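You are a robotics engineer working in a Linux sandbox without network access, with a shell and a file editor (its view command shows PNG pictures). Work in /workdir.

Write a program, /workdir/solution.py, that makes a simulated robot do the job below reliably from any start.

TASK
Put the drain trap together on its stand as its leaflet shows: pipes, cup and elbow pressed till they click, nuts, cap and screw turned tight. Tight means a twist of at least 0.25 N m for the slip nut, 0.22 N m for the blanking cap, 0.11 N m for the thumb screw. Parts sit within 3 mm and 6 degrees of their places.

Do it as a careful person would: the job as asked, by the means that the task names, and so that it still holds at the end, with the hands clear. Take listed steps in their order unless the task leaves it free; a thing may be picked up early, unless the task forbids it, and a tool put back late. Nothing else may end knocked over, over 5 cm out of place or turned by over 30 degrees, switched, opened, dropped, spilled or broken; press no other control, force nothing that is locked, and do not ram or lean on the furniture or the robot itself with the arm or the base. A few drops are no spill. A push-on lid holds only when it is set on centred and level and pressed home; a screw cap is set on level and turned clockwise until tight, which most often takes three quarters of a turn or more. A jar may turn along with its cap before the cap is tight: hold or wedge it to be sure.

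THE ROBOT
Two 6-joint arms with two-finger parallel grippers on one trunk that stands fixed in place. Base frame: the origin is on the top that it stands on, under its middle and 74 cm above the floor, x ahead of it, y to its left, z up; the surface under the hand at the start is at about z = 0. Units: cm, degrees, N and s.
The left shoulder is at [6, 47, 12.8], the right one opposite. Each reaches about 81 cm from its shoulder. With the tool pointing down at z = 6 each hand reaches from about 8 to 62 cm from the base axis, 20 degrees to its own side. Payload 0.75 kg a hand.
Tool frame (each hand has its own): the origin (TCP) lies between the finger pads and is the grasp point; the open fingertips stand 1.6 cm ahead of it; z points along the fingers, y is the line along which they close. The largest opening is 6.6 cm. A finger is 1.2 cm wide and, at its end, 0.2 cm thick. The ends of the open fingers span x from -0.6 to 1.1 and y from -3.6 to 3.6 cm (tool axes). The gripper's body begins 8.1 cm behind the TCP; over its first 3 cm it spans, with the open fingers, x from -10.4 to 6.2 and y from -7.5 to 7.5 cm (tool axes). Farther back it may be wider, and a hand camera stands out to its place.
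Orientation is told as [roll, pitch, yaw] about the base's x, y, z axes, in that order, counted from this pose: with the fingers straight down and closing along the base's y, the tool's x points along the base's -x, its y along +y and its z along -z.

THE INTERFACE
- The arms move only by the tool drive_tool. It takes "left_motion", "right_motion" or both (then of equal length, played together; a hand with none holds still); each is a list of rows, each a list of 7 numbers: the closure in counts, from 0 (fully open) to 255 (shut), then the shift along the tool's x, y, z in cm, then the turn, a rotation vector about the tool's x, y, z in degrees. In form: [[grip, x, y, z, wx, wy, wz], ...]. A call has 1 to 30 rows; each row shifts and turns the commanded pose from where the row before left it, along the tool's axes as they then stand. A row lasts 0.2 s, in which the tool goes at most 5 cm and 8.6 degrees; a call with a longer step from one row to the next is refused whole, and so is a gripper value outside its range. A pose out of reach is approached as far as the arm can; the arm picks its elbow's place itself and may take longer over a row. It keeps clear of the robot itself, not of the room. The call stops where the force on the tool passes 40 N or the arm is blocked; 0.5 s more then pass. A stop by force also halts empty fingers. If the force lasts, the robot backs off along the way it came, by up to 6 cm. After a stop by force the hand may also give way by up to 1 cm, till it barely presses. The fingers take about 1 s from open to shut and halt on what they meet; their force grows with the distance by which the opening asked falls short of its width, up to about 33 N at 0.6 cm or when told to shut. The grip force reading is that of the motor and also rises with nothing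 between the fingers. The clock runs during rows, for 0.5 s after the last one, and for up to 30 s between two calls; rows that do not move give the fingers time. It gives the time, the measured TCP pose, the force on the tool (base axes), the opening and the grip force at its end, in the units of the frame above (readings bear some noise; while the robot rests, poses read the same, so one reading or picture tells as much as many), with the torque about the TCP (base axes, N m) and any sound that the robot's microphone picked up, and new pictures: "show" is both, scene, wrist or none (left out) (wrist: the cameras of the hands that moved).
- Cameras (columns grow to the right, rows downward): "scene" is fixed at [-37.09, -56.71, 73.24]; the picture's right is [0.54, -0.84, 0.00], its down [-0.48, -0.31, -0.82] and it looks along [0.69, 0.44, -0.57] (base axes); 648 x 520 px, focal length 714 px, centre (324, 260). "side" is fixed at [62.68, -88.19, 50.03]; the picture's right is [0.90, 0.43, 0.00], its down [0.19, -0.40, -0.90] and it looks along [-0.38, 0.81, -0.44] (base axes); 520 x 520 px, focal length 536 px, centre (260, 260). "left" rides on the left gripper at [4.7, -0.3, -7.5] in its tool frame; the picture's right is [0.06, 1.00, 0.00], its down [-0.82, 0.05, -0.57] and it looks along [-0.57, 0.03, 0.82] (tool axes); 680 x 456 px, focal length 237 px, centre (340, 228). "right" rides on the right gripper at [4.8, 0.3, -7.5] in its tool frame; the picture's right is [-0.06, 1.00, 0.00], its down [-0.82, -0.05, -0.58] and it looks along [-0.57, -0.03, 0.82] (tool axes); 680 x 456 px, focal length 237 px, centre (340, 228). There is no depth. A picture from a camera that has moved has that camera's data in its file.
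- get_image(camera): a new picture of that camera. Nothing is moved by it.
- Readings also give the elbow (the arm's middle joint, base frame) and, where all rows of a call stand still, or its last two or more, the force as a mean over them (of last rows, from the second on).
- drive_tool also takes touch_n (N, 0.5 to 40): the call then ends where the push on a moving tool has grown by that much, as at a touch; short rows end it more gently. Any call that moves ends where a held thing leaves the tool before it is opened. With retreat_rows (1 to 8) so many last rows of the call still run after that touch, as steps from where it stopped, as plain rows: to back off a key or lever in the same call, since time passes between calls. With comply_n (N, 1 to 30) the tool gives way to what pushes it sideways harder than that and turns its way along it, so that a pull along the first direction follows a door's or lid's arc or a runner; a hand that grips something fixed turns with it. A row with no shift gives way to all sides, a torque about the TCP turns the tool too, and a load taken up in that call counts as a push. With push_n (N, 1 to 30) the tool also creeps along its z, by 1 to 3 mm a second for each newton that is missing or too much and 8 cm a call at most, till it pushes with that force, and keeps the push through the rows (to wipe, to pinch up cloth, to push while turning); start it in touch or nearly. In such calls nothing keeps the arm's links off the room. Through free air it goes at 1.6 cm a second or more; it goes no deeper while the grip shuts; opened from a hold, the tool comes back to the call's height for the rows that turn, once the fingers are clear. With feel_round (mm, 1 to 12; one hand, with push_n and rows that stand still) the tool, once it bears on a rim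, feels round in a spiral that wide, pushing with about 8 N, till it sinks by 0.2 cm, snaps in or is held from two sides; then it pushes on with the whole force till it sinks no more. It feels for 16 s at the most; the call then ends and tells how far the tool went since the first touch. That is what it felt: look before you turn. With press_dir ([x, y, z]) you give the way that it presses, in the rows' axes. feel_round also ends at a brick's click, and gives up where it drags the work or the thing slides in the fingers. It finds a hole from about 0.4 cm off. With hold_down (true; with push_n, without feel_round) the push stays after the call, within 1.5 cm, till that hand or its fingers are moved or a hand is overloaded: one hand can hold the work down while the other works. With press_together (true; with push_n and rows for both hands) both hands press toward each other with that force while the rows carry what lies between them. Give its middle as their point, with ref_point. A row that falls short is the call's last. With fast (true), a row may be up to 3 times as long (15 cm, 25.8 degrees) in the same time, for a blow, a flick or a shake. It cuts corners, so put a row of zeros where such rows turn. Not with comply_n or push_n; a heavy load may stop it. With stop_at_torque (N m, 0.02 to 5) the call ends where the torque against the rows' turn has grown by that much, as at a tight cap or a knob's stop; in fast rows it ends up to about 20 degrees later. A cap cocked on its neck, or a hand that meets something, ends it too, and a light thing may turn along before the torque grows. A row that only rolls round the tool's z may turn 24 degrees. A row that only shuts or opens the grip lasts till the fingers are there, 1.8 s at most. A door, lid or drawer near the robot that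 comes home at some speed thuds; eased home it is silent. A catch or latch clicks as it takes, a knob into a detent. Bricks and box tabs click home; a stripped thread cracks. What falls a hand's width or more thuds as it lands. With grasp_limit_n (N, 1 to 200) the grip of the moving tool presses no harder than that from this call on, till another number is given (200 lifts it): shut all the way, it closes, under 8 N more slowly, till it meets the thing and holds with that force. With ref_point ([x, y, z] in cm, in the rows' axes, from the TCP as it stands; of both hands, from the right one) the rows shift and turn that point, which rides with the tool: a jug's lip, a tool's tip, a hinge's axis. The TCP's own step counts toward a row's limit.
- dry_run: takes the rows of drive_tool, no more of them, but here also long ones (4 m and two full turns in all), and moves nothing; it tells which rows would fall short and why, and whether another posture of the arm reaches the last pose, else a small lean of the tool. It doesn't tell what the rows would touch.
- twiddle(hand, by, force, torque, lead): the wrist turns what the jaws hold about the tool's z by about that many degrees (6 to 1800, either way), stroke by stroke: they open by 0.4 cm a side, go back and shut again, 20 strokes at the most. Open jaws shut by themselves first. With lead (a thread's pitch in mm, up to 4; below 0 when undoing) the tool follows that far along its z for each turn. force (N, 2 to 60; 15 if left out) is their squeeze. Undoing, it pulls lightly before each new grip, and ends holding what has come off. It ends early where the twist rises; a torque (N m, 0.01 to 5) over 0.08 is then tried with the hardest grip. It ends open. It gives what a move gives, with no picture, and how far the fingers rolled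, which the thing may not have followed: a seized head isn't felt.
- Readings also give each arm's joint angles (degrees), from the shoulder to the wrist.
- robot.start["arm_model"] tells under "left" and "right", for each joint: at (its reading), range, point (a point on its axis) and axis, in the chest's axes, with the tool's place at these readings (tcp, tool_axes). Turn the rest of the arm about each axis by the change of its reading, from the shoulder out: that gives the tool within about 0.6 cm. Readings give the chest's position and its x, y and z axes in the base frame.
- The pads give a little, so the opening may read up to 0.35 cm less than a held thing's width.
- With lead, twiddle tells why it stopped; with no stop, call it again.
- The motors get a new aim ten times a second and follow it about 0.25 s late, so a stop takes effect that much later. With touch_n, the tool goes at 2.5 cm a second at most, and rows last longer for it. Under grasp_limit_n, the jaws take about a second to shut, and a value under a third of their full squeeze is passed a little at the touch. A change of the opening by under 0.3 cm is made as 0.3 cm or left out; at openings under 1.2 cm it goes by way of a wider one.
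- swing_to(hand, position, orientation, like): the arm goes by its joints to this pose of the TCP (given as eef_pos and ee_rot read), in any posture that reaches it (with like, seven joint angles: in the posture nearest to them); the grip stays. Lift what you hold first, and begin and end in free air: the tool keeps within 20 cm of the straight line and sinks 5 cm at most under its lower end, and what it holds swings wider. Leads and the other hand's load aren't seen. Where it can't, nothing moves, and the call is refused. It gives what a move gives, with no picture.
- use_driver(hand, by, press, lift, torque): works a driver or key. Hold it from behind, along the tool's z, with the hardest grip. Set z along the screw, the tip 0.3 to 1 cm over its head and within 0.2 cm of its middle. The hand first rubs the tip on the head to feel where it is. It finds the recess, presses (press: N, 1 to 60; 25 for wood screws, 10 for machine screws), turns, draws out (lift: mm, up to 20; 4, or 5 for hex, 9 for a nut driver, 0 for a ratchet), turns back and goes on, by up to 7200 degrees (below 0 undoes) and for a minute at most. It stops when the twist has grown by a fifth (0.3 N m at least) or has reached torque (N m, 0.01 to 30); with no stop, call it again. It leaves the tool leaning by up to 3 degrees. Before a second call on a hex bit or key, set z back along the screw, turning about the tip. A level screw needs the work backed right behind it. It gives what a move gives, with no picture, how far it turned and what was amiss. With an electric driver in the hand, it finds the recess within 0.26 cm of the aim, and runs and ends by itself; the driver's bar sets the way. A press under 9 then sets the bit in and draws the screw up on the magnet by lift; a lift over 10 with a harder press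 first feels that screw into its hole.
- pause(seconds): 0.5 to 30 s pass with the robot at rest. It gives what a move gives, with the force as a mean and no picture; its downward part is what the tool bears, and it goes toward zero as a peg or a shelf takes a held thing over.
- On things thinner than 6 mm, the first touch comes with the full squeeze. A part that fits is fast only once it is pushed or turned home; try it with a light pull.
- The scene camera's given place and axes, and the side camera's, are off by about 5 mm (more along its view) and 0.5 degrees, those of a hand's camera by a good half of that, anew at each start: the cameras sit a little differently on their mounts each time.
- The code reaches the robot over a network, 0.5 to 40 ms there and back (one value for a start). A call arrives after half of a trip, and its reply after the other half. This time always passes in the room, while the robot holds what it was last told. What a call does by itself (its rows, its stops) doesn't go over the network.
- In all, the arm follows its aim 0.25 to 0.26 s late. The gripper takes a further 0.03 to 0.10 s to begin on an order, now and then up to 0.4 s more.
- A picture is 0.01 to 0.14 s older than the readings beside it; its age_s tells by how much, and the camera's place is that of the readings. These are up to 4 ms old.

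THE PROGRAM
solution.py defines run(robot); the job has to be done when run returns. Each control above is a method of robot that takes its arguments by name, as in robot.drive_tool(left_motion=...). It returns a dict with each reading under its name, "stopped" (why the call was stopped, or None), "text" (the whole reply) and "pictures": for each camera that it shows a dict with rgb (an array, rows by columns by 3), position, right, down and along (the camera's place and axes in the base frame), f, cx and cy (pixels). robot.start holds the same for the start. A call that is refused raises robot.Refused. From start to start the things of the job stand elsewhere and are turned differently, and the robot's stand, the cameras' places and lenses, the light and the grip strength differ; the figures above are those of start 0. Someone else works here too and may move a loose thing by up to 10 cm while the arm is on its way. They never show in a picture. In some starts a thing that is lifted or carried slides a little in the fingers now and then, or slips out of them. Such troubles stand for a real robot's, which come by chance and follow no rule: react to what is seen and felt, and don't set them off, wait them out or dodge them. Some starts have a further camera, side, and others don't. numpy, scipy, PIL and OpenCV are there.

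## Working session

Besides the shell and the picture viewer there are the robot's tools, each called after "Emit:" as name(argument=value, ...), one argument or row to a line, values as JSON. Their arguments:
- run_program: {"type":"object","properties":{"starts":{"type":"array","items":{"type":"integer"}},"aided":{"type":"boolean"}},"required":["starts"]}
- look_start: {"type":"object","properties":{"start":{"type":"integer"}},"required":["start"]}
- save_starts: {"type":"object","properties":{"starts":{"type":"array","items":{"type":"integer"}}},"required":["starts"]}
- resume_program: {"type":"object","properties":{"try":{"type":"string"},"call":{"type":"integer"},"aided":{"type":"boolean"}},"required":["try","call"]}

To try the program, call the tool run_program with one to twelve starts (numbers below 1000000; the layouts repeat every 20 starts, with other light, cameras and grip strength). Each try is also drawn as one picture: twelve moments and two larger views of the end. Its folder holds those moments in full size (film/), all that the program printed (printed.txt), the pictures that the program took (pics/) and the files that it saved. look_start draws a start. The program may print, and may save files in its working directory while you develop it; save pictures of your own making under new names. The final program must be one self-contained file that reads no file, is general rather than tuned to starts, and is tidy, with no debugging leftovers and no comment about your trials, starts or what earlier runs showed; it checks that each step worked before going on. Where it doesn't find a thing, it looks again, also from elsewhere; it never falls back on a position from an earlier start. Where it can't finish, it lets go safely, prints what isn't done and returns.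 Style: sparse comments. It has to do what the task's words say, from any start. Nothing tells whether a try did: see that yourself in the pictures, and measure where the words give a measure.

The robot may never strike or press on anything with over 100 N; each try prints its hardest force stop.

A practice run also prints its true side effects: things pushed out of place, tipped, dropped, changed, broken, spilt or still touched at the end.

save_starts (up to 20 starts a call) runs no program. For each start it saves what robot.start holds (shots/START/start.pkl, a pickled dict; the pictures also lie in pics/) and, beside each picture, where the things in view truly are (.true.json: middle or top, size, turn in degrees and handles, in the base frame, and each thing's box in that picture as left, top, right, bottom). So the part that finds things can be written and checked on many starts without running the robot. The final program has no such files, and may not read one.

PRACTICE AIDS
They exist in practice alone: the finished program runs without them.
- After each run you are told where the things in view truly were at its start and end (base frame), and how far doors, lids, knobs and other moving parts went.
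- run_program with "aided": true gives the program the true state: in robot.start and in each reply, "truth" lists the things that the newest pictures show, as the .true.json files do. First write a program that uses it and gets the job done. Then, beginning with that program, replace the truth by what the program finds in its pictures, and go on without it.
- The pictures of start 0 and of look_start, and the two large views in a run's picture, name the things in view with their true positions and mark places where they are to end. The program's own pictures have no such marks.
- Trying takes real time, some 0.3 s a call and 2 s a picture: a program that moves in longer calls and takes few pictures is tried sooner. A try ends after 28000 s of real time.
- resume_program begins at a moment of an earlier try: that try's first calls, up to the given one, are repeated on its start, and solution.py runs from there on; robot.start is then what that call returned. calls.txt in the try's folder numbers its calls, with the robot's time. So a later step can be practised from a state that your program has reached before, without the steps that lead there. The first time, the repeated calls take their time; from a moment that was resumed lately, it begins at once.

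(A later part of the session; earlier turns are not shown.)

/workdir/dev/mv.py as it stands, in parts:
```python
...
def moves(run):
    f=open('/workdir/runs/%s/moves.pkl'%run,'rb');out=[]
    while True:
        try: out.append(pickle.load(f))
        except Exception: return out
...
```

```bash
cd /workdir; python3 - <<'EOF'
import re,glob,collections
C=collections.Counter()
for f in sorted(glob.glob('runs/042_*/log.txt')):
    if 'start10' in f: continue
    L=open(f).read().split('\n');seq=[]
    for i,l in enumerate(L):
        m=re.match(r'#\d+ pressed (\d+) .* (\d)$',l)
        if m: seq.append((int(m[1]),int(m[2])))
        m=re.match(r'#\d+ TRUE !(down|home) (\w+ \w+)',l)
        if m and seq: C[(m[1],m[2],' '.join('%d%s'%(a,'' if b else '*') for a,b in seq))]+=1;seq=[]
for k in sorted(C): print(k,C[k])
EOF
grep -h "passed its limit" runs/042_*/log.txt | wc -l; grep -B3 "passed its limit" runs/042_start{58,59,51,45}/log.txt | cut -c1-190
```

```text
('down', 'long pipe', '15 19 23 27 31') 1
('down', 'long pipe', '15 19 23*') 1
('down', 'long pipe', '15 19*') 8
('down', 'long pipe', '15*') 1
('down', 'outlet elbow', '15 19 23 27*') 8
('down', 'outlet elbow', '15 19 23*') 3
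('down', 'short pipe', '15 19') 2
('down', 'short pipe', '15 19 23*') 3
('down', 'short pipe', '15 19*') 6
('down', 'waste cup', '15 19 23 27 31') 1
('down', 'waste cup', '15 19 23 27*') 3
('down', 'waste cup', '15 19 23*') 7
('home', 'long pipe', '15 19 23*') 2
('home', 'long pipe', '15 19*') 2
('home', 'outlet elbow', '15 19*') 3
('home', 'short pipe', '15 19 23*') 4
('home', 'thumb screw', '15 19 23 27 31') 2
('home', 'thumb screw', '15 19 23*') 1
('home', 'thumb screw', '15 19 23* 15 19 23 27 31') 1
('home', 'thumb screw', '15 19 23* 15 19 23* 15 19 23 27 31') 1
('home', 'thumb screw', '15 19 23* 15*') 1
('home', 'thumb screw', '15 19 23* 15* 15 19 23 27 31') 1
('home', 'thumb screw', '15 19*') 2
('home', 'thumb screw', '15 19* 15* 15 19 23 27 31') 1
('home', 'waste cup', '15 19 23 27*') 1
('home', 'waste cup', '15 19 23*') 1
('home', 'waste cup', '15 19*') 3
10
runs/042_start58/log.txt-#1059 pressed 23 [-0.05  0.14 -0.11] [ 0.2 -0.4  0.1] [ 12.1 -23.6  23.1] 1
runs/042_start58/log.txt-   #1060 t1625 drive_tool : heard: snap
runs/042_start58/log.txt-#1060 pressed 27 [-0.07  0.15 -0.17] [ 0.1 -0.4  0. ] [  9.1 -21.3  27.7] 0
runs/042_start58/log.txt:   #1061 t1627 drive_tool : heard: pop | stopped in row 3 (left hand): the force on the tool passed its limit at 40 N (the readings are from after the stop)
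--
runs/042_start59/log.txt-#1119 pressed 19 [-0.02  0.05 -0.  ] [-0.1  0.1  0. ] [ 1.2 -3.9 17.1] 1
runs/042_start59/log.txt-#1120 pressed 23 [-0.04  0.09 -0.  ] [0.1 0.2 0. ] [-0.4  1.  17.1] 1
runs/042_start59/log.txt-#1121 pressed 27 [-0.02  0.05 -0.01] [-0.  0.  0.] [ 1.7 -3.7 25.1] 1
runs/042_start59/log.txt:   #1122 t1661 drive_tool : stopped in row 1 (left hand): the force on the tool passed its limit at 40 N (the readings are from after the stop)
--
runs/042_start51/log.txt-#223 hold right blanking cap sure 0.45 score 0.55 n85 [-0.  0. -0.] [ 0. -0. -0.] wide 0.57
runs/042_start51/log.txt-#226 hold right blanking cap sure 0.44 score 0.55 n85 [ 0.    0.   -0.01] [ 0. -0. -0.] wide 0.55
runs/042_start51/log.txt-#231 down 1.52 [-0.05  0.04  1.53] [1.02 3.18 3.29]
runs/042_start51/log.txt:   #232 t390 drive_tool : stopped in row 4 (right hand): the force on the tool passed its limit at 40 N (the readings are from after the stop)
--
runs/042_start51/log.txt-#683 pressed 19 [ 0.01  0.23 -0.03] [ 0.8 -1.  -0.2] [  2.7 -12.5  18.7] 1
runs/042_start51/log.txt-#684 pressed 23 [ 0.01  0.24 -0.03] [ 1.  -1.4 -0.2] [  3.7 -18.3  24.9] 1
runs/042_start51/log.txt-#685 pressed 27 [-0.    0.32 -0.15] [ 1.4 -1.6 -0.5] [  5.6 -22.1  28.9] 1
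runs/042_start51/log.txt:   #686 t1000 drive_tool : stopped in row 2 (left hand): the force on the tool passed its limit at 40 N (the readings are from after the stop)
runs/042_start51/log.txt-#686 pressed 31 [ 0.02  0.47 -0.33] [ 1.8 -1.7 -0.3] [-3.1  4.  -0.1] 1
runs/042_start51/log.txt:   #687 t1002 drive_tool : heard: pop | stopped in row 5 (left hand): the force on the tool passed its limit at 40 N (the readings are from after the stop)
--
runs/042_start45/log.txt-#1379 watch right waste cup sure 0.47 score 0.38 n97 [ 0.03 -0.14  0.22] [1.  0.5 0. ]
runs/042_start45/log.txt-#1383 watch right waste cup sure 0.48 score 0.42 n92 [-0.01  0.04 -0.02] [-0.7 -1.3 -0. ]
runs/042_start45/log.txt-#1384 TRUE TROUBLE the hand is held off the waste cup thumb screw [ 0.1  1.4 20.4] tilt 3 yaw -50.00 believed [-0.04  1.14 20.44] tilt 0
runs/042_start45/log.txt:   #1385 t2251 drive_tool : stopped in row 3 (left hand): the force on the tool passed its limit at 40 N (the readings are from after the stop) (hand on the other ar
```

```bash
cd /workdir; awk '/step done outlet elbow/{f=1} f' runs/042_start45/log.txt | cut -c1-165 | head -150
```

```text
== step done outlet elbow at t 1386 cpu 125
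#889 watch left waste gasket sure 0.68 score 0.70 n136 [0.06 0.02 0.08] [-0.5  1.8  0. ]
#889 confirm 14.49 12.04
#892 watch left waste gasket sure 0.71 score 0.70 n127 [-0.01  0.02 -0.02] [-0.2  0.8  0. ]
#892 confirm 11.86 9.42
#899 grab 0.23 0.55 0.80 F 12.2 0.0
#901 hold left waste gasket sure 0.66 score 0.59 n83 [-0.01  0.01  0.14] [ 0.1 -0.7  0. ] wide 0.70
#901 slid [ 0.01 -0.03  0.18] [ 1.3 -9.2  0.3]
#901 options 3.13 inf 4.99
#901 TRUE held waste gasket [-3.4 20.   6.8] tilt 0 yaw -90.00 believed [-3.43 20.08  6.8 ] tilt 7
   #902 t1413 drive_tool : stopped in row 19 (left hand): the held thing left the tool
#902 TRUE TROUBLE the waste gasket has slipped out of the fingers waste gasket unknown [6.7 2.9 1.7] 
#932 pegged waste gasket -25.70
#934 spot [  5.2 -42.4   3.7] sure 0.00 {}
#936 spot [  4.8 -35.2   0.4] sure 0.84 {}
#938 spot [ 22.  -16.4   3.7] sure 0.84 {'strainer dome': np.float64(31.9)}
#940 spot [ 23.6 -15.6   0.4] sure 0.84 {'waste flange': np.float64(11.1), 'strainer dome': np.float64(34.0)}
#942 spot [19.2 -4.4  1.5] sure 0.46 {'waste flange': np.float64(45.1), 'strainer dome': np.float64(11.4)}
#944 spot [22.8  4.   0.3] sure 0.60 {'thumb screw': np.float64(13.3)}
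#947 spot [22.8  8.8  3.7] sure 0.66 {}
#949 spot [23.2 23.6  3.7] sure 0.00 {}
#949 TRUE found waste gasket 0 waste gasket unknown [-3.5 20.   2. ] 
#949 TRUE found waste flange 45 waste flange [18.8 -4.4  1.4] tilt 25 yaw 178.00 believed [18.83 -4.55  1.5 ] tilt 27
#949 TRUE found thumb screw 13 thumb screw [21.6  3.9  0.9] tilt 90 yaw 166.00 believed [21.85  3.91  0.77] tilt 91
#949 TRUE found strainer dome 34 strainer dome [ 21.5 -16.5   1.9] tilt 0 yaw 14.00 believed [ 21.61 -16.56   1.94] tilt 1
#978 pegged waste gasket -12.94
#980 spot [ 24.8 -33.2   1.5] sure 0.00 {}
#982 spot [ 22.8 -31.2   3.7] sure 0.00 {}
#984 spot [22.8 -6.   3.7] sure 0.52 {}
#986 spot [23.2 -0.   3.7] sure 0.48 {}
#990 spot [25.2 10.   1.7] sure 0.78 {'strainer dome': np.float64(3.4)}
#992 spot [25.2 16.   1.7] sure 0.78 {}
#994 spot [23.6 17.6  3.7] sure 0.78 {}
#996 spot [23.6 24.8  3.7] sure 0.00 {}
#998 spot [25.2 26.4  1.7] sure 0.00 {}
#1000 spot [25.2 35.2  1.7] sure 0.00 {}
#1002 spot [23.6 36.   3.7] sure 0.00 {}
#1004 spot [23.6 44.8  3.7] sure 0.00 {}
#1004 TRUE found waste gasket 0 waste gasket unknown [-3.5 20.   2. ] 
#1004 TRUE found waste flange 45 waste flange [18.8 -4.4  1.4] tilt 25 yaw 178.00 believed [18.83 -4.55  1.5 ] tilt 27
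#1004 TRUE found thumb screw 13 thumb screw [21.6  3.9  0.9] tilt 90 yaw 166.00 believed [21.85  3.91  0.77] tilt 91
#1004 TRUE found strainer dome 34 strainer dome [ 21.5 -16.5   1.9] tilt 0 yaw 14.00 believed [ 21.61 -16.56   1.94] tilt 1
#1018 pegged waste gasket -12.94
#1020 spot [ 24.  -27.6   3.7] sure 0.00 {}
#1022 spot [ 23.6 -20.8   3.7] sure 0.00 {}
#1024 spot [ -3.4 -10.5   2.5] sure 0.48 {}
#1026 spot [  3.4 -10.5   2.5] sure 0.43 {}
#1028 spot [  0.  -10.5   2.5] sure 0.48 {}
#1030 spot [26.8 -7.6  3.8] sure 0.52 {}
#1033 spot [-3.4 -7.5  2.5] sure 0.50 {}
#1036 spot [ 3.4 -7.5  2.5] sure 0.49 {}
#1039 spot [24.8 -6.4  3.7] sure 0.52 {'waste flange': np.float64(3.5)}
#1041 spot [-3.4 -4.5  2.5] sure 0.45 {}
#1043 spot [ 3.4 -4.5  2.5] sure 0.49 {}
#1045 spot [26.  -4.4  3.3] sure 0.52 {}
#1047 spot [-3.4 -1.5  2.5] sure 0.45 {}
#1050 spot [ 3.4 -1.5  2.5] sure 0.57 {}
#1054 spot [-3.4  1.5  2.5] sure 0.49 {}
#1056 spot [3.4 1.5 2.5] sure 0.57 {}
#1058 spot [26.8  2.8  4.9] sure 0.73 {}
#1060 spot [0.  4.  2.5] sure 0.49 {}
#1062 spot [-3.4  4.5  2.5] sure 0.49 {}
#1064 spot [3.4 4.5 2.5] sure 0.56 {}
#1067 spot [-3.4  7.5  2.5] sure 0.51 {}
#1070 spot [3.4 7.5 2.5] sure 0.54 {}
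#1072 spot [-3.4 10.5  2.5] sure 0.54 {}
#1074 spot [ 3.4 10.5  2.5] sure 0.54 {}
#1076 spot [ 0.  11.   2.5] sure 0.56 {}
#1078 spot [26.8 14.4  3.8] sure 0.59 {}
#1080 spot [26.  24.8  3.3] sure 0.00 {}
#1082 spot [24.4 38.   3.7] sure 0.00 {}
#1084 spot [23.6 57.2  3.7] sure 0.00 {}
#1084 TRUE found waste gasket 0 waste gasket unknown [-3.5 20.   2. ] 
#1084 TRUE found waste flange 45 waste flange [18.8 -4.4  1.4] tilt 25 yaw 178.00 believed [18.83 -4.55  1.5 ] tilt 27
#1084 TRUE found thumb screw 13 thumb screw [21.6  3.9  0.9] tilt 90 yaw 166.00 believed [21.85  3.91  0.77] tilt 91
#1084 TRUE found strainer dome 34 strainer dome [ 21.5 -16.5   1.9] tilt 0 yaw 14.00 believed [ 21.61 -16.56   1.94] tilt 1
#1086 spy left waste gasket sure 0.60 score 0.75 n57 3.70 [ 0.08 -0.35 -1.07] 1.22
#1086 TRUE centre [ 0.08 -0.35  0.  ] waste gasket [6.7 2.9 1.7] tilt 12 yaw -15.00 believed [ 0.08  0.72 19.08] tilt 1
   #1098 t1805 drive_tool : heard: pop
#1098 caliper 0.00
#1101 spy left waste gasket sure 0.55 score 0.71 n44 1.34 [ 0.27 -0.01 -1.05] 1.09
#1101 TRUE centre [ 0.27 -0.01  0.  ] waste gasket [6.7 2.9 1.7] tilt 12 yaw -15.00 believed [ 0.27  1.06 19.1 ] tilt 1
#1115 caliper 5.17
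#1118 spy left waste gasket sure 0.63 score 0.68 n85 4.37 [ 0.06  0.18 -1.15] 0.26
#1118 TRUE centre [0.06 0.18 0.  ] waste gasket [6.7 2.9 1.7] tilt 12 yaw -15.00 believed [ 0.06  1.25 19.  ] tilt 0
#1118 TRUE step waste gasket [6.7 2.9 1.7] tilt 12 yaw -15.00 believed [ 0.06  1.25 20.15] tilt 0
== step done waste gasket at t 1829 cpu 167
#1120 spy left waste cup sure 0.47 score 0.55 n169 17.16 [-0.02 -0.03  0.12] 0.61
#1133 pressed 15 [-0.01  0.01 -0.04] [-0.1 -0.1 -0. ] [ 4.2 -8.  17.1] 1
   #1134 t1847 drive_tool : heard: snap
#1134 pressed 19 [ 0.    0.05 -0.1 ] [ 0.  -0.1 -0. ] [ 4.4 -8.3 21.4] 0
#1135 TRUE !home waste cup [-0.3  1.  18. ] tilt 0 yaw 147.00 believed [-0.02  1.04 18.07] tilt 0
#1138 spy left waste cup sure 0.49 score 0.57 n115 10.72 [-0.01 -0.02  0.06] 0.68
#1141 watch right waste flange sure 0.71 score 0.54 n160 [ 0.11  0.13 -0.13] [ 0.1 -2.3 -0.1]
#1141 confirm 16.77 14.81
#1143 watch right waste flange sure 0.68 score 0.53 n184 [ 0.03 -0.02 -0.02] [ 0.2 -0.4 -0.1]
#1143 confirm 12.83 13.05
#1146 grab 0.11 5.68 5.70 F 0.0 29.9
#1148 hold right waste flange sure 0.78 score 0.54 n172 [-0.01  0.07  0.07] [-0.7  0.   0.6] wide 0.54
#1148 options inf 7.39 6.23
#1151 hold right waste flange sure 0.57 score 0.49 n174 [-0.03 -0.07  0.07] [ 0.6 -0.4 -0.5] wide 0.50
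#1155 watch right waste flange sure 0.38 score 0.45 n163 [0.22 0.07 0.04] [ 0.1  0.3 -0. ]
#1158 watch left waste flange sure 0.57 score 0.63 n152 [ 0.09 -0.05  0.05] [-1.9 -3.9  0. ]
#1158 confirm 24.47 23.89
#1160 watch left waste flange sure 0.57 score 0.65 n173 [-0.06 -0.09  0.01] [0.5 0.5 0. ]
#1160 confirm 26.50 26.02
#1162 grab 0.11 5.53 5.70 F 30.0 0.1
#1164 hold left waste flange sure 0.63 score 0.64 n172 [-0.05  0.03  0.05] [-1.3 -1.2 -0.4] wide 0.65
#1164 options 3.49 6.88 6.23
#1164 TRUE held waste flange [-17.3  -3.5   5.1] tilt 0 yaw -80.00 believed [-17.18  -3.53   5.19] tilt 3
#1167 hold left waste flange sure 0.44 score 0.70 n172 [-0.02  0.01  0.02] [-1.3  0.1 -0.4] wide 0.70
#1167 host waste cup sure 0.44 score 0.64 n111 [-0.02 -0.01  0.04]
#1169 hold left waste flange sure 0.62 score 0.69 n172 [0. 0. 0.] [-0.  0. -0.] wide 0.69
#1174 hold left waste flange sure 0.62 score 0.69 n172 [0. 0. 0.] [-0.   0.1 -0. ] wide 0.69
#1176 down 1.52 [ 0.1  -0.02  1.88] [  6.83 -11.31   4.29]
#1177 down 0.96 [ 0.02 -0.04  1.23] [  6.87 -11.7    4.2 ]
#1178 down 0.40 [0.05 0.04 0.74] [  7.37 -10.54   3.68]
#1179 TRUE !down waste flange [-0.3  1.  20.7] tilt 3 yaw -32.00 believed [ 0.03  1.1  20.59] tilt 0
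#1183 spy left waste flange sure 0.61 score 0.56 n151 9.26 [0.05 0.08 0.03] 2.98
#1183 TRUE put waste flange [-0.3  1.  19.6] tilt 0 yaw -31.00 believed [ 0.05  1.15 19.88] tilt 3
#1183 TRUE step waste flange [-0.3  1.  19.6] tilt 0 yaw -31.00 believed [ 0.05  1.15 19.88] tilt 3
== step done waste flange at t 1923 cpu 171
#1186 watch left thumb screw sure 0.80 score 0.50 n107 [ 0.17 -0.03 -0.07] [-0.1 -0.6 -0.3]
#1186 confirm 7.36 7.27
#1188 watch left thumb screw sure 0.82 score 0.54 n134 [ 0.05 -0.04  0.01] [ 0.   0.2 -1.7]
#1188 confirm 8.10 7.84
#1193 grab 0.38 1.65 1.20 F 29.9 0.0
#1195 hold left thumb screw sure 0.87 score 0.55 n133 [ 0.03 -0.01 -0.1 ] [-0.5  0.6 -0.8] wide 0.55
#1195 options inf 9.22 inf
#1195 exchange 11.09 4
#1197 hold left thumb screw sure 0.56 score 0.59 n131 [ 0.05  0.01 -0.01] [-0.2  0.4 -0.3] wide 0.59
#1199 watch right thumb screw sure 0.57 score 0.55 n52 [-0.22  0.09  0.2 ] [-1.  -1.5 -2.4]
#1201 watch right thumb screw sure 0.65 score 0.38 n58 [ 0.05  0.18 -0.06] [0.3 0.2 0.3]
#1204 grab 0.09 1.66 1.74 F 29.8 30.5
#1207 hold right thumb screw sure 0.68 score 0.48 n58 [-0.07 -0.01  0.28] [ 0.7  3.7 -0. ] wide 0.48
#1208 options 5.77 11.69 inf
#1208 TRUE held thumb screw [8.7 9.1 8.1] tilt 62 yaw 83.00 believed [8.99 9.45 7.97] tilt 63
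#1211 hold right thumb screw sure 0.52 score 0.64 n57 [-0.02  0.    0.06] [ 0.   0.1 -0. ] wide 0.64
#1211 host waste flange sure 0.52 score 0.47 n171 [-0.07  0.07 -0.03]
#1213 hold right thumb screw sure 0.45 score 0.42 n57 [-0.01 -0.    0.  ] [ 0.   0.2 -0. ] wide 0.41
#1218 hold right thumb screw sure 0.45 score 0.41 n57 [-0. -0.  0.] [-0.   0.2  0. ] wide 0.40
#1221 down 0.99 [-0.12 -0.08  0.82] [ 6.02 10.04  3.05]
#1222 down 0.35 [-0.12 -0.17  0.61] [-1.44 -0.82  5.42]
#1224 down 0.10 [-0.07 -0.13  0.59] [ -7.95 -14.97  -3.25]
#1225 TRUE !touch thumb screw [-0.6  0.8 21.2] tilt 4 yaw 159.00 believed [-0.13  1.01 20.94] tilt 3
   #1226 t1991 drive_tool : heard: pop
#1226 wiggle 0.59 0.11 [ 6.8 12.3 16. ]
#1228 hold right thumb screw sure 0.40 score 0.37 n53 [-0.07  0.   -0.04] [ 0.   0.7 -0. ] wide 0.42
#1229 TRUE !down thumb screw [-0.5  0.7 20.7] tilt 2 yaw 132.00 believed [-0.14  0.92 20.5 ] tilt 3
#1233 spy right thumb screw sure 0.46 score 0.39 n74 5.54 [0.08 0.11 0.33] 1.24
```

```bash
cd /workdir; awk '/^#1233 spy/{f=1} f' runs/042_start45/log.txt | cut -c1-200 | head -82; cat src/i_find.py
```

```text
#1233 spy right thumb screw sure 0.46 score 0.39 n74 5.54 [0.08 0.11 0.33] 1.24
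#1233 TRUE put thumb screw [-0.3  1.  20.7] tilt 0 yaw 131.00 believed [ 0.08  1.18 20.68] tilt 1
#1234 steady right 1.47 8 [44.0, 16.0, 101.0, 82.0, 51.0, 73.0] [0.97]
#1237 watch right waste cup sure 0.46 score 0.42 n94 [ 0.02 -0.05  0.09] [0.4 0.1 0. ]
#1239 watch right waste cup sure 0.50 score 0.45 n94 [ 0.01 -0.03  0.1 ] [-0.5 -0.5 -0. ]
#1242 grab 0.08 5.32 5.34 F 0.1 14.2
#1243 TRUE !steady waste cup [-0.4  1.  18.2] tilt 0 yaw 146.00 believed [ 0.07  0.99 18.27] tilt 0
#1245 watch left thumb screw sure 0.56 score 0.73 n52 [-0.08  0.06  0.02] [-0.3 -0.3  0. ]
#1247 watch left thumb screw sure 0.57 score 0.50 n71 [-0.07  0.02  0.01] [-0.2 -0.3 -0. ]
#1251 TRUE TROUBLE the hand is held off the thumb screw thumb screw [-0.4  0.9 20.8] tilt 0 yaw 131.00 believed [-0.07  1.22 20.63] tilt 0
#1258 steady right 1.47 8 [43.0, 17.0, 100.0, 81.0, 51.0, 73.0] [1.34]
#1260 watch right waste cup sure 0.47 score 0.45 n97 [ 0.03 -0.08  0.11] [ 0.3 -0.3 -0. ]
#1263 watch right waste cup sure 0.46 score 0.38 n93 [ 0.02 -0.03  0.08] [-0.7 -0.3 -0. ]
#1267 grab 0.05 5.32 5.34 F 0.1 13.6
#1268 TRUE !steady waste cup [-0.3  1.  18.2] tilt 0 yaw 146.00 believed [ 0.09  0.97 18.28] tilt 0
#1271 watch left thumb screw sure 0.56 score 0.66 n52 [0.08 0.08 0.  ] [-0.4  0.3  0. ]
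#1273 watch left thumb screw sure 0.59 score 0.38 n70 [0.04 0.   0.02] [-0.4  0.1 -0. ]
#1276 grab 0.10 1.66 1.74 F 30.3 13.5
#1278 piece 254.48 0.26 [ 5.95 -8.28 12.94] 0.00 1
#1279 TRUE !stroke thumb screw [-0.3  0.8 20.6] tilt 1 yaw -132.00 believed [-0.12  0.85 20.61] tilt 7
#1283 watch left thumb screw sure 0.53 score 0.42 n80 [-0.1   0.14  0.09] [-0.2 -0.1 -0. ]
#1283 TRUE turning thumb screw [-0.3  0.9 20.7] tilt 0 yaw -132.00 believed [-0.1   1.21 20.54] tilt 0
#1290 piece 254.90 0.11 [-0.92  4.86  1.33] 0.04 1
#1291 TRUE !stroke thumb screw [-0.3  0.8 20.6] tilt 1 yaw -21.00 believed [-0.07  0.49 20.46] tilt 11
#1295 watch left thumb screw sure 0.44 score 0.40 n84 [0.05 0.09 0.05] [ 0.   0.3 -0. ]
#1295 TRUE turning thumb screw [-0.2  0.8 20.6] tilt 1 yaw -22.00 believed [ 0.05  1.16 20.5 ] tilt 0
#1302 piece 254.77 0.01 [-4.52 10.63  0.44] 0.05 1
#1303 TRUE !stroke thumb screw [-0.1  0.7 20.5] tilt 2 yaw 70.00 believed [-0.15  0.48 20.36] tilt 11
#1307 watch left thumb screw sure 0.51 score 0.35 n87 [-0.01  0.11  0.02] [-0.5  0.1  0. ]
#1307 TRUE turning thumb screw [-0.2  0.7 20.6] tilt 1 yaw 70.00 believed [-0.01  1.18 20.47] tilt 0
#1312 TRUE TROUBLE the fingers missed the thumb screw thumb screw [ 0.   0.6 20.5] tilt 3 yaw 69.00 believed [-0.01  1.18 20.47] tilt 0
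#1319 steady right 1.47 8 [43.0, 17.0, 100.0, 81.0, 51.0, 73.0] [0.98]
#1322 watch right waste cup sure 0.48 score 0.43 n94 [-0.   -0.1   0.12] [-0.2 -0.5  0. ]
#1325 watch right waste cup sure 0.49 score 0.39 n94 [ 0.01 -0.02  0.08] [-0.5  0.2 -0. ]
#1328 grab 0.10 5.30 5.34 F 0.0 13.4
#1329 TRUE !steady waste cup [-0.5  0.9 18.2] tilt 1 yaw 144.00 believed [-0.09  0.93 18.3 ] tilt 0
#1331 watch left thumb screw sure 0.54 score 0.45 n53 [-0.14  0.08 -0.07] [ 0.  -0.3 -0. ]
#1333 watch left thumb screw sure 0.49 score 0.32 n71 [-0.01  0.02 -0.  ] [ 0.2 -0.2 -0. ]
#1339 grab 0.25 1.68 1.74 F 30.0 13.0
#1341 piece 239.61 0.16 [-0.96  1.2   1.57] 0.01 1
#1342 TRUE !stroke thumb screw [-0.5  0.9 20.5] tilt 1 yaw -172.00 believed [-0.28  0.99 20.51] tilt 5
#1346 watch left thumb screw sure 0.55 score 0.34 n78 [-0.07  0.05 -0.02] [-0.4 -0.3  0. ]
#1346 TRUE turning thumb screw [-0.4  0.9 20.6] tilt 1 yaw -172.00 believed [-0.07  1.12 20.43] tilt 0
#1353 piece 239.82 -0.12 [-3.02  4.63  1.91] 0.06 1
#1354 TRUE !stroke thumb screw [-0.5  0.9 20.4] tilt 1 yaw -52.00 believed [-0.39  0.7  20.23] tilt 11
#1358 watch left thumb screw sure 0.55 score 0.34 n84 [-0.12  0.04 -0.02] [-0.1 -0.2  0. ]
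#1358 TRUE turning thumb screw [-0.5  0.9 20.6] tilt 1 yaw -51.00 believed [-0.12  1.11 20.43] tilt 0
#1363 TRUE TROUBLE the fingers missed the thumb screw thumb screw [-0.5  0.9 20.6] tilt 1 yaw -51.00 believed [-0.12  1.11 20.43] tilt 0
#1371 spy left blanking cap sure 0.54 score 0.63 n123 2.83 [-0.03  0.   -0.04] 0.49
#1373 spy left thumb screw sure 0.53 score 0.41 n68 4.95 [-0.04  0.09  0.09] 1.68
#1376 spy left outlet elbow sure 0.57 score 0.54 n160 14.28 [-0.   -0.01  0.01] 0.66
#1376 steady right 1.47 8 [43.0, 17.0, 100.0, 81.0, 51.0, 73.0] [1.3]
#1379 watch right waste cup sure 0.47 score 0.38 n97 [ 0.03 -0.14  0.22] [1.  0.5 0. ]
#1383 watch right waste cup sure 0.48 score 0.42 n92 [-0.01  0.04 -0.02] [-0.7 -1.3 -0. ]
#1384 TRUE TROUBLE the hand is held off the waste cup thumb screw [ 0.1  1.4 20.4] tilt 3 yaw -50.00 believed [-0.04  1.14 20.44] tilt 0
   #1385 t2251 drive_tool : stopped in row 3 (left hand): the force on the tool passed its limit at 40 N (the readings are from after the stop) (hand on the other arm)
#1393 steady right 1.47 8 [43.0, 17.0, 101.0, 81.0, 51.0, 73.0] [1.3]
#1397 watch right waste cup sure 0.45 score 0.45 n88 [ 0.   -0.02  0.03] [-0.3 -0.6 -0. ]
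#1401 watch right waste cup sure 0.44 score 0.35 n81 [ 0.01 -0.01  0.03] [-0.2 -0.5 -0. ]
   #1402 t2283 drive_tool : heard: pop
#1402 TRUE TROUBLE the hand is held off the waste cup thumb screw [ 0.3  1.8 20.6] tilt 9 yaw -48.00 believed [-0.04  1.14 20.44] tilt 0
#1409 steady right 1.47 8 [44.0, 17.0, 100.0, 81.0, 51.0, 73.0] [1.3]
#1413 watch right waste cup sure 0.42 score 0.47 n86 [-0.01 -0.01  0.2 ] [-0.7 -0.3 -0. ]
#1417 watch right waste cup sure 0.43 score 0.36 n79 [-0.01  0.01  0.01] [-0.5 -0.3 -0. ]
#1418 TRUE TROUBLE the hand is held off the waste cup thumb screw [ 0.4  1.7 20.7] tilt 11 yaw -48.00 believed [-0.04  1.14 20.44] tilt 0
#1428 spy left blanking cap sure 0.50 score 0.59 n130 3.43 [-0.03 -0.03 -0.03] 0.95
#1430 spy left thumb screw sure 0.42 score 0.53 n84 -4.63 [0.01 0.01 0.08] 0.65
#1432 spy left thumb screw sure 0.46 score 0.51 n72 6.62 [ 0.05 -0.01 -0.04] 1.06
#1435 spy left outlet elbow sure 0.47 score 0.47 n147 11.67 [ 0.03 -0.01 -0.09] 0.53
#1435 steady right 1.47 8 [44.0, 17.0, 100.0, 81.0, 51.0, 73.0] [1.13]
#1439 watch right waste cup sure 0.41 score 0.34 n37 [0.   0.07 0.15] [-0.  -0.8  0. ]
#1443 watch right waste cup sure 0.42 score 0.28 n33 [-0.01  0.01  0.01] [ 0.2 -0.6  0. ]
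#1444 TRUE TROUBLE the hand is held off the waste cup thumb screw [-0.4  2.2 20.6] tilt 13 yaw -45.00 believed [ 0.05  1.06 20.35] tilt 0
#1453 steady right 1.47 8 [44.0, 17.0, 101.0, 81.0, 51.0, 73.0] [1.13]
#1457 watch right waste cup sure 0.41 score 0.24 n81 [0.05 0.27 0.39] [ 2.6  1.4 -0. ]
#1461 watch right waste cup sure 0.40 score 0.25 n80 [0.01 0.   0.01] [ 3.2  2.6 -0. ]
#1462 TRUE TROUBLE the hand is held off the waste cup thumb screw [-0.1  2.7 20.6] tilt 21 yaw -53.00 believed [ 0.05  1.06 20.35] tilt 0
#1470 steady right 1.47 8 [44.0, 17.0, 100.0, 81.0, 51.0, 73.0] [1.13]
#1474 watch right waste cup sure 0.47 score 0.52 n94 [ 0.04 -0.09  0.23] [-0.4 -0.3  0. ]
#1478 watch right waste cup sure 0.48 score 0.43 n82 [-0.02  0.    0.01] [-0.5  0.8 -0. ]
#1479 TRUE TROUBLE the hand is held off the waste cup thumb screw [-0.3  2.1 20.6] tilt 11 yaw -62.00 believed [ 0.05  1.06 20.35] tilt 0
#1488 spy left blanking cap sure 0.61 score 0.70 n125 1.85 [-0.03 -0.   -0.04] 0.22


# ---------------------------------------------------------------- finding loose parts

GRID = np.stack(np.meshgrid(np.arange(-26, 27, 0.4), np.arange(-56, 58, 0.4), indexing="ij"), -1)
WOOD = (BOARD, TABLE, HOLDER)
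BRIGHTNESS = {"white": (-0.3, 9), "grey": (-0.7, 0.05), "black": (-9, -0.6), "metal": (-0.7, 9)}
VIVID = ("brass", "red", "blue")
SURVEYS = ([(4, 8), (17, 8), (17, 22), (4, 22), (4, 36), (17, 36)], [(-10, 8), (-17, 12), (-10, 22), (-6, 38), (10, 44), (22, 29), (10, 15)],
           [(-4, 4), (4, 4), (0, 12)])
ON_PLATE = [np.array([x, y, 2.5]) for x in (-3.4, 3.4) for y in np.arange(-10.5, 11, 3)] + [np.array([0, y, 2.5]) for y in (-10.5, 4, 11)]


def family(part):
    return part.colour if part.colour in VIVID else "plain"


def tints(rgb, wood=(1, 0, 0)):
    """Warmth, greenness and brightness of colours, against those of the wooden board."""
    r, g, b = np.moveaxis(np.log(rgb + 6.0), -1, 0)
    return (r - b) / wood[0], g - (r + b) / 2 - wood[1], (r + g + b) / 3 - wood[2]


def likeness(view, uv, colour):
    warm, green, _ = tints(view.look_up(view.rgb, uv), view.wood)
    if colour == "brass":
        return np.clip((warm - 1.25) / 0.4, 0, 1) * np.clip(green / 0.08, 0, 1)
    if colour == "red":
        return np.clip(-green / 0.1 - 2, 0, 1)
    if colour == "blue":
        return np.clip(-2 * warm - 0.6, 0, 1)
    return np.clip((0.75 - warm) / 0.3, 0, 1) * np.clip(2 * warm + 2, 0, 1)


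def shows(view, P, solids):
    """Which of the points the picture shows, past the fingers and these solids."""
    uv, depth = view.project(P)
    seen = (view.look_up(view.free, uv) > 0) & (depth > 3)
    seen[seen] = cast(solids + view.hidden_by, view.eye, P[seen] - view.eye) > 1
    return seen


def best_views(views, point, solids):
    """The pictures that show a place whole, the nearest first."""
    P = point + np.array([(3 * math.cos(a), 3 * math.sin(a), 0.5) for a in range(6)] + [(0, 0, 0.5), (0, 0, 2.5)])
    ranked = [(norm(view.eye - point) * (1 + 2.5 * (1 - shows(view, P, solids).mean())), k) for k, view in enumerate(views) if shows(view, P[6:7], solids)[0]]
    return [views[k] for _, k in sorted(ranked)]


def spots(views, colour, solids, nearest, on_wood):
    """Places, from x = nearest on, where the pictures agree on something of that colour."""
    found = []
    for height, least in ((0.3, 0.08), (1.0, 0.08)) if colour in VIVID else ((0.4, 0.2), (1.5, 0.2), (3.7, 0.17)):
        P = np.dstack([GRID, ground(GRID) + height]).reshape(-1, 3)
        votes, weights = np.zeros(len(P)), np.full(len(P), 0.15)
        for view in views:
            far = np.linalg.norm(P - view.eye, axis=1)
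            k = np.flatnonzero((far < 60) & (P[:, 0] > nearest))
            k = k[shows(view, P[k], solids)]
            if on_wood:
                k = k[np.isinf(cast([s for s in solids if s[0] not in (BOARD, TABLE, LEAFLETS)], view.eye, P[k] - view.eye))]
                k = k[view.on_level(view.project(P[k])[0], 0)[:, 0] < 26]
            weights[k] += (20 / np.maximum(far[k], 20)) ** 2
            votes[k] += (20 / np.maximum(far[k], 20)) ** 2 * likeness(view, view.project(P[k])[0], colour)
        share = ((votes / weights) ** 2).reshape(GRID.shape[:2])
        blobs = cv2.GaussianBlur(share, (0, 0), 4.2 if height < 3 else 3)
        peaks = (blobs == cv2.dilate(blobs, np.ones((9, 9)))) & (blobs > least * (1 if height < 3 else 1.3))
        found += list(zip(blobs[peaks], P[peaks.ravel()]))
    kept = []
    for _, P in sorted(found, key=lambda spot: -spot[0]):
        if all(norm((P - other)[:2]) > 1.5 for other in kept):
            kept.append(P)
    return kept


def postures(part):
    """The ways in which a part may be turned where it lies."""
    tilts = {"long pipe": (0, 78, 90, 102, 180), "short pipe": (0, 75, 90, 105, 180), "thumb screw": (72, 90, 108, 180),
             "waste cup": (0, 16, 32, 52, 70, 88, 106, 124, 164, 180), "outlet elbow": (74, 90, 106),
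             "strainer dome": (0, 16, 74, 90, 106, 180)}.get(part.name, (0, 15, 30) if part.half < 0.4 else (0, 16, 32, 48, 90, 164, 180))
    rolls = [(tilt, roll) for tilt in tilts for roll in ((-90, 90) if len(part.spins) == 1 else (0,))]
    if len(part.spins) == 1:
        rolls += [(90, roll) for roll in (-110, -70, 70, 110, 180)] + [(0.1, 0), (50, 0)]
    found = []
    for tilt, roll in rolls:
        count = 24 if len(part.spins) == 1 else max(1, round(24 * math.sin(tilt * DEG)))
        found += list(turns(2, np.arange(count) * 2 * math.pi / count) @ turns(1, tilt * DEG) @ turns(2, roll * DEG))
    return found


def resting(part, R, xy):
    """The height of a part's middle when it rests, turned by R, at each place xy."""
    skin = part.skin @ R.T
    skin = skin[skin[:, 2] < skin[:, 2].min() + 2.2]
    return (ground(np.asarray(xy)[..., None, :] + skin[:, :2]) - skin[:, 2]).max(-1)


def upright_spin(part, T):
    """The same pose, spun about the part's axis so that its y is level."""
    if len(part.spins) == 1 or abs(T[2, 2]) > 0.9995:
        return T
    return T @ pose(R=turns(2, math.atan2(T[2, 1], T[2, 0])))


def wobble(part, T):
    """How far a pose is from one in which the part could rest."""
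    xy, centre = np.array([(0, 0), (0.35, 0), (-0.35, 0), (0, 0.35), (0, -0.35)]), apply(T, part.balance)
    rises = []
    for lean in [np.zeros(3)] + [np.array([math.cos(a), math.sin(a), 0]) * 11 * DEG for a in np.arange(8) * math.pi / 4]:
        L = twist(np.r_[0, 0, 0, lean], centre) @ T
        rises.append(resting(part, L[:3, :3], L[:2, 3] + xy) - L[2, 3])
    return float((np.maximum(rises[0] - np.min(rises, 0) - 0.02, 0) * 6 + np.maximum(np.abs(rises[0]) - 0.3, 0)).min())


def oddness(part, T):
    """What speaks against a pose before any picture is seen."""
    return 4 * min(wobble(part, T), 1) + 3 * (T[2, 2] < -0.7 and part.kind != "push")


def slots(T, view):
    """The evidence of the band of slots round the dome."""
    out = turns(2, np.arange(48) * math.pi / 24)[:, :, 0] @ T[:3, :3].T
    X = apply(T, (0, 0, 0.4)) + 1.45 * out
    X = X[((view.eye - X) * out).sum(1) > 0.1 * norm(view.eye - X[0])]
    if len(X) < 6:
        return 0.0
    uv, n, _ = view.lines(X, np.tile(T[:3, 2], (len(X), 1)), X[0])
    return 14 * (view.peaks(uv, n, 3)[1][:, 0].mean() - 0.35)


def evidence(part, fit, view, scene):
    """How much of a picture's edges and colours the part explains in this pose."""
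    T = fit.T
    (u, v), depth = view.project(T[:3, 3])
    scale = view.f * norm(T[:3, 3] - view.eye) / max(depth, 2) ** 2
    steps = np.arange(-part.size - 0.8, part.size + 0.8, 0.2) * scale
    uv = np.stack(np.meshgrid(u + steps, v + steps), -1)
    rays = view.rays(uv).reshape(-1, 3)
    near = cast(part.solids(T), view.eye, rays).reshape(uv.shape[:2])
    others = cast([solid for solid in scene if solid[0] not in WOOD] + view.hidden_by, view.eye, rays).reshape(near.shape)
    clear = (view.look_up(view.free, uv) > 0) & (others >= near - 0.5)
    inside, body = np.isfinite(near) & clear, np.isfinite(near).astype(np.uint8)
    rim = (cv2.dilate(body, np.ones((7, 7))) > cv2.dilate(body, np.ones((3, 3)))) & clear
    if inside.sum() < 8:
        return 0.0
    low, high = BRIGHTNESS.get(part.colour, (-9, 9))
    bright = np.median(tints(view.look_up(view.rgb, uv[inside]), view.wood)[2])
    like = np.minimum(likeness(view, uv, part.colour) + 0.3 * (part.colour == "metal") * inside, 1)
    filled = np.where(np.isinf(others) | (part.colour in VIVID), like - 0.6, np.minimum(like - 0.6, 0.1))[inside].sum()
    area = 0.04 * (1.6 * filled - 0.6 * like[rim].sum() - 2 * inside.sum() * max(low - bright, bright - high, 0))
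    chance = 0.2 + 0.15 * np.isfinite(others[inside]).mean()
    if part.name == "strainer dome":
        area += slots(T, view)
    return area * (2.5 if part.colour in VIVID else 1) + (fit.score - chance) * fit.count * 3 * max(depth, 6) / view.f


def guesses(part, view, xy):
    """Rough poses of a part near xy that suit a picture, the best first."""
    grid = np.stack(np.meshgrid(*[np.arange(-6, 7) * 0.28] * 2), -1).reshape(-1, 2) + xy
    ranked, maps = [], view.maps()
    for R in postures(part):
        places = np.c_[grid, resting(part, R, grid)]
        T = pose(places[len(places) // 2], R)
        X, tangent, w = view.edges(part.solids(T), (), 5.0)
        if len(X):
            uv, n, G = view.lines(X, tangent, T[:3, 3])
            way = np.rint(np.arctan2(n[:, 1], n[:, 0]) * 8 / math.pi).astype(int) % 8
            ij = ((uv[:, :, None] + G[:, :, :3] @ (places - T[:3, 3]).T) / 2 + 0.5).astype(int)
            value = w @ (maps[way[:, None], np.clip(ij[:, 1], 0, maps.shape[1] - 1), np.clip(ij[:, 0], 0, maps.shape[2] - 1)] - 0.15)
            ranked.append((value.max(), pose(places[np.argmax(value)], R)))
    ranked.sort(key=lambda entry: -entry[0])
    ranked = ranked[:30] + [entry for entry in ranked[30:] if entry[1][2, 2] > 0.999]
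    return [T for _, T in sorted(ranked, key=lambda entry: -entry[0] * (1 - 0.1 * oddness(part, entry[1])))]


def alike(part, A, B, times=1):
    turn = apart(A, B)[1] if len(part.spins) == 1 else angle(A[:3, 2], B[:3, 2])
    return apart(A, B)[0] < 0.25 * times and turn < 5 * DEG * times


def locate(part, views, starts, scene):
    """The pose, among those near the given ones, that the pictures bear out best; the first picture is the nearest."""
    edges_of, fits = edges_for(part.shapes, [solid for solid in scene if solid[0] not in (BOARD, TABLE, LEAFLETS)]), []
    for T in starts:
        fit = refine(views[:1], edges_of, T, spread((0.3, 0.3, 0.15), 5 if abs(T[2, 2]) < 0.999 else (1, 1, 5)), reach=4)
        if not any(alike(part, fit.T, other.T) for other in fits):
            fit.merit = evidence(part, fit, views[0], scene) - oddness(part, fit.T)
            fits.append(fit)
    fits = sorted(fits, key=lambda fit: -fit.merit)[:4]
    for fit in fits:
        if fit.merit > max(fits[0].merit - 10, 0):
            for view in views[1:]:
                fit.merit += 0.6 * evidence(part, refine([view], edges_of, fit.T, spread(0.35, 2), reach=5), view, scene)
    return max(fits, key=lambda fit: fit.merit, default=None)


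def assign(parts, table, depth=4):
    """Total merit and the fit for each part (or None), such that no two of them fill the same room."""
    merit = np.array([[fit.merit if fit else 0.0 for fit in row] + [2.0] * len(parts) for row in table])
    chosen = [(i, j) for i, j in zip(*linear_sum_assignment(-merit)) if j < len(table[i]) and table[i][j]]
    for (i, j), (k, n) in itertools.combinations(chosen, 2):
        A, B = table[i][j].T, table[k][n].T
        if apart(A, B)[0] < 1.2 or (parts[i].shapes[0].distance(apply(inv(table[i][j].T @ parts[i].shapes[0].at) @ B, parts[k].skin)) < 0).mean() > 0.15:
            options = []
            for a, b in sorted(((i, j), (k, n)), key=lambda cell: merit[cell])[:1 + (depth > 0)]:
                fewer = [[None if fit is table[a][b] else fit for fit in row] for row in table]
                options.append(assign(parts, fewer, depth - 1))
            return max(options, key=lambda option: option[0])
    fits = dict(chosen)
    return sum(merit[cell] - 2 for cell in chosen), [table[i][fits[i]] if i in fits else None for i in range(len(parts))]


class Finder(Cell):
    def prepare(self, view):
        """Readies a picture for the search for parts, by blanking the edges that the furniture explains."""
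        view.wood = view.arm.wood
        X = view.edges(place([BOARD, PLATE, LEAFLETS], np.eye(4)), SCREENS, 1.0)[0]
        view.ignored = np.rint(view.project(X)[0])
        view.lighten()
        return view

    def scenery(self):
        return self.fixed + [solid for part in self.parts if part.placed for solid in part.solids()]

    def sweep(self, places):
        """Pictures of the places from well above, and the colour of the board in them."""
        views = []
        for x, y in places:
            try:
                views.append(self.sight(np.array([x, y, 1.5]), 22, (36, 48), more=UNSEEN, arms=[self.arms[int(y < 0)]]))
                views[-1].lighten()
            except Trouble:
                continue
        board = np.stack(np.meshgrid(np.arange(6, 17), np.arange(-32, 33), [BOARD_TOP + 0.05]), -1).reshape(-1, 3)
        for arm in self.arms:
            own = [view for view in views if view.arm is arm]
            if arm.wood is None and own:
                colours = [view.look_up(view.rgb, view.project(board[shows(view, board, SCREENS + LANDMARKS)])[0]) for view in own]
                arm.wood = np.median(tints(np.concatenate(colours)), 1)
        return [self.prepare(view) for view in views]

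    def survey(self):
        """Finds all the parts that are not yet on the trap."""
        loose = [part for part in self.parts if not part.placed and all(arm.held is not part for arm in self.arms)]
        kinds, scene, views, columns, examined = {part.name: part for part in loose}, self.scenery(), [], [], []
        for part in loose:
            part.T = None
        self.landmarks, self.host = LANDMARKS, None
        for count, places in enumerate(SURVEYS):
            views += self.sweep([(x, y * arm.side) for arm in self.arms for x, y in places])
            for name, T in PEGGED:
                near = best_views(views, T[:3, 3], scene)[:2]
                if name in kinds and near:
                    columns.append({name: locate(kinds[name], near, [T], [solid for solid in scene if solid[0] not in PEGS])})
                    columns[-1][name].merit += oddness(kinds[name], columns[-1][name].T)
                    if columns[-1][name].merit > 8:
                        examined.append((family(kinds[name]), T[:3, 3], kinds[name].radius + 0.6))
                    note("pegged", name, columns[-1][name].merit)
            found = []
            for colour in {family(part) for part in loose if part.T is None}:
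                points = spots(views, colour, scene, -22 if count else -12, count < 2 or colour not in VIVID)
                found += [(colour, P) for P in points + (ON_PLATE if count == 2 and colour not in VIVID else [])]
            for colour, P in sorted(found, key=lambda spot: spot[1][1]):
                if any(colour == other and norm((P - Q)[:2]) < radius for other, Q, radius in examined):
                    continue
                examined.append((colour, P, 1.2))
                try:
                    views.append(self.prepare(self.sight(P, 14, more=UNSEEN)))
                except Trouble:
                    pass
                near = best_views(views, P, scene)[:3]
                if near:
                    columns.append({name: locate(part, near, guesses(part, near[0], P[:2])[:8], scene) for name, part in kinds.items() if family(part) == colour})
                    for view in views:
                        view.lighten()
                    note("spot", P, near[0], {name: round(fit.merit, 1) for name, fit in columns[-1].items() if fit and fit.merit > 3})
            for part, fit in zip(loose, assign(loose, [[column.get(part.name) for column in columns] for part in loose])[1]):
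                part.T = fit.T if fit else None
                note("found", part.name, fit.merit if fit else 0, part)
            if all(part.T is not None for part in loose):
                break
```

```bash
cd /workdir; cat dev/pp.py | head -20; python3 - <<'EOF'
import pickle,numpy as np
np.set_printoptions(precision=2,suppress=True,linewidth=200)
def load(f):
    f=open(f,'rb')
    while True:
        try: yield pickle.load(f)
        except EOFError: return
M={m['n']+1:m for m in load('runs/042_start45/moves.pkl')}
for c in load('runs/042_start45/calls.pkl'):
    if 1243<c['n']<1253 or 1270<c['n']<1314:
        m=M.get(c['n']);x=''
        if m: x='goal %s err %s slack %s'%(np.degrees(m['path'][-1])[:3].round(1),np.degrees(m['q1']-m['path'][-1])[:5].round(1),np.degrees(m['slack'])[:3].round(1))
        print(c['n'],c['h'][0],c['rows'],c['eef_pos'],c['wrist_force'],c['finger_gap'],x)
EOF
```

```text
import re,sys,glob
rows=[]
for d in sorted(glob.glob('runs/%s_start*'%sys.argv[1])):
    L=open(d+'/log.txt').read().split('\n');ev=[];last=None
    for i,l in enumerate(L):
        if 'heard' in l: ev.append((int(re.search(r'#(\d+)',l).group(1)),re.search(r'heard: ([a-z, ]+)',l).group(1)))
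        m=re.match(r'#(\d+) (pressed (\d+)|eased) \[(.*?)\] \[(.*?)\] \[(.*?)\]',l)
        if m and m.group(3): last=m
        elif m and last:
            n=int(m.group(1));s=[e for k,e in ev if k==int(last.group(1))];p=[e for k,e in ev if k==n]
            nxt=L[i+1] if 'home' in L[i+1] else ''
            name=re.search(r'!home (\w+ \w+)',nxt).group(1) if nxt else 'gripped'
            if s and nxt and 'pipe' not in name: print(d[-7:],n,name[:12].ljust(12),last.group(3),'P',last.group(4),'|',last.group(5),'  E',m.group(4),'|',m.group(5),s,p)
1244 l 27 [32.36, 1.25, 28.62] [-6.3, 11.4, -6.8] 3.15 goal [-59.8  33.2  30.1] err [ 0.2  1.1 -1.9 -0.3  1.2] slack [ 0.  -0.1  0.2]
1246 l 6 [32.31, 1.16, 25.53] [2.7, -5.0, 5.5] 3.15 goal [-60.   36.1  30.7] err [ 0.1  0.7 -1.2  0.1  0.7] slack [-0.1 -0.7  0.7]
1248 l 5 [32.03, 0.81, 23.73] [-7.5, 11.2, -7.0] 3.15 goal [-60.1  39.2  29.6] err [-0.2  0.8 -2.6 -0.1  1. ] slack [-0.1 -0.7  0.7]
1249 l 3 [32.36, 0.93, 23.56] [4.1, -9.9, 2.6] 3.15 goal [-60.1  39.2  29.6] err [ 0.1  0.9 -2.4  0.2  0.8] slack [ 0.  -0.7  0.7]
1250 l 3 [32.23, 1.06, 23.89] [-2.5, 4.3, -5.4] 3.15 goal [-60.1  39.2  29.6] err [ 0.  -0.  -1.3  0.1  0.4] slack [-0.  -0.7  0.7]
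1251 l 3 [32.02, 0.99, 24.02] [-3.8, 6.2, -5.9] 3.15 goal [-60.1  39.2  29.6] err [-0.1  0.2 -2.  -0.2  0.9] slack [-0.  -0.7  0.7]
1252 l 4 [32.0, 1.02, 25.28] [-6.5, 10.8, -6.9] 3.15 
1272 l 5 [32.4, 1.21, 25.73] [-5.3, 8.4, -4.8] 3.15 goal [-60.   36.6  29.8] err [ 0.2  0.6 -1.6 -0.   1. ] slack [-0.1 -0.2  0.3]
1274 l 5 [32.3, 0.97, 23.13] [-5.2, 8.9, -4.6] 3.15 goal [-60.   39.   30.1] err [ 0.   0.5 -0.9 -0.1  0.5] slack [-0.2 -0.5  0.7]
1275 l 3 [32.32, 0.88, 23.69] [1.2, -1.3, 0.4] 3.15 
1276 l 2 [32.25, 0.88, 23.95] [-6.0, 9.4, -0.4] 1.66 
1277 l 4 [32.2, 0.9, 23.87] [-7.1, 11.8, -1.3] 1.66 
1278 l 24 [32.37, 1.01, 23.65] [2.6, -2.2, 8.3] 1.68 
1280 l 2 [32.41, 1.1, 23.86] [-7.9, 15.5, -14.0] 1.68 
1281 l 2 [32.43, 1.04, 23.69] [1.2, -1.2, 1.7] 2.77 
1282 l 15 [32.34, 0.82, 24.34] [-3.6, 5.7, -3.5] 2.77 
1284 l 3 [32.31, 0.95, 23.3] [8.8, -14.0, 6.8] 2.77 goal [-60.1  38.9  30.4] err [ 0.   0.1 -0.5  0.1 -0.1] slack [-0.2 -0.7  0.7]
1285 l 3 [32.14, 1.09, 23.42] [-0.8, 2.8, -5.3] 2.77 goal [-60.1  38.9  30.4] err [-0.  -0.1 -0.5  0.1  0.4] slack [-0.2 -0.7  0.7]
1286 l 3 [32.1, 0.95, 23.44] [-1.5, 1.1, 0.3] 2.77 goal [-60.1  38.9  30.4] err [-0.  -0.1 -0.6 -0.2  0.1] slack [-0.2 -0.7  0.7]
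1287 l 2 [32.16, 0.93, 24.44] [2.8, -4.8, 4.0] 2.77 
1288 l 2 [32.19, 0.79, 24.07] [5.1, -8.9, 8.6] 1.64 
1289 l 3 [32.15, 0.81, 24.08] [-4.5, 5.9, 0.9] 1.64 
1290 l 24 [32.51, 0.93, 23.93] [-2.0, 5.5, 0.4] 1.66 
1292 l 7 [32.65, 0.95, 24.12] [-6.1, 14.2, -9.0] 1.66 
1293 l 2 [32.67, 0.92, 23.86] [3.9, -7.5, 4.0] 2.76 
1294 l 15 [32.68, 0.65, 23.82] [3.0, -5.5, 1.4] 2.76 
1296 l 3 [32.47, 0.78, 23.27] [9.0, -15.7, 6.0] 2.76 goal [-60.   39.5  29.4] err [-0.   0.5 -1.4 -0.   0.5] slack [-0.2 -0.7  0.7]
1297 l 3 [32.49, 0.83, 23.32] [6.9, -14.0, 5.8] 2.76 goal [-60.   39.5  29.4] err [ 0.   0.4 -1.4 -0.   0.6] slack [-0.2 -0.7  0.7]
1298 l 3 [32.62, 0.8, 23.36] [7.3, -11.3, 4.4] 2.76 goal [-60.   39.5  29.4] err [ 0.   0.5 -1.5  0.3  0.4] slack [-0.2 -0.7  0.7]
1299 l 4 [32.65, 0.71, 23.63] [-4.4, 7.7, -5.0] 2.76 
1300 l 2 [32.45, 0.59, 23.55] [5.3, -10.9, 8.4] 1.69 
1301 l 2 [32.37, 0.62, 23.57] [-3.1, 6.6, -0.8] 1.69 
1302 l 24 [32.59, 0.79, 23.36] [-4.3, 9.8, -0.4] 1.72 
1304 l 5 [32.64, 0.9, 23.54] [-8.3, 15.5, -9.1] 1.72 
1305 l 2 [32.61, 0.95, 23.52] [0.4, -0.8, 1.0] 2.79 
1306 l 15 [32.73, 0.57, 23.62] [6.0, -9.3, 5.0] 2.79 
1308 l 3 [32.47, 0.72, 23.33] [7.7, -15.4, 6.1] 2.79 goal [-60.   39.8  28.8] err [-0.1  0.3 -1.2  0.2  0.2] slack [-0.2 -0.7  0.7]
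1309 l 3 [32.45, 0.71, 23.54] [6.8, -13.9, 5.4] 2.79 goal [-60.   39.8  28.8] err [ 0.   0.6 -2.2 -0.2  0.7] slack [-0.2 -0.7  0.7]
1310 l 3 [32.58, 0.76, 23.26] [7.0, -12.8, 3.1] 2.79 goal [-60.   39.8  28.8] err [ 0.   0.4 -1.1  0.1  0.1] slack [-0.2 -0.7  0.7]
1311 l 3 [32.61, 0.68, 24.0] [-3.8, 4.7, -3.6] 2.79 
1312 l 2 [32.39, 0.64, 24.32] [-5.0, 7.4, -4.5] 0.0 
1313 l 4 [32.52, 0.5, 24.34] [6.7, -10.5, 4.6] 0.0 
```

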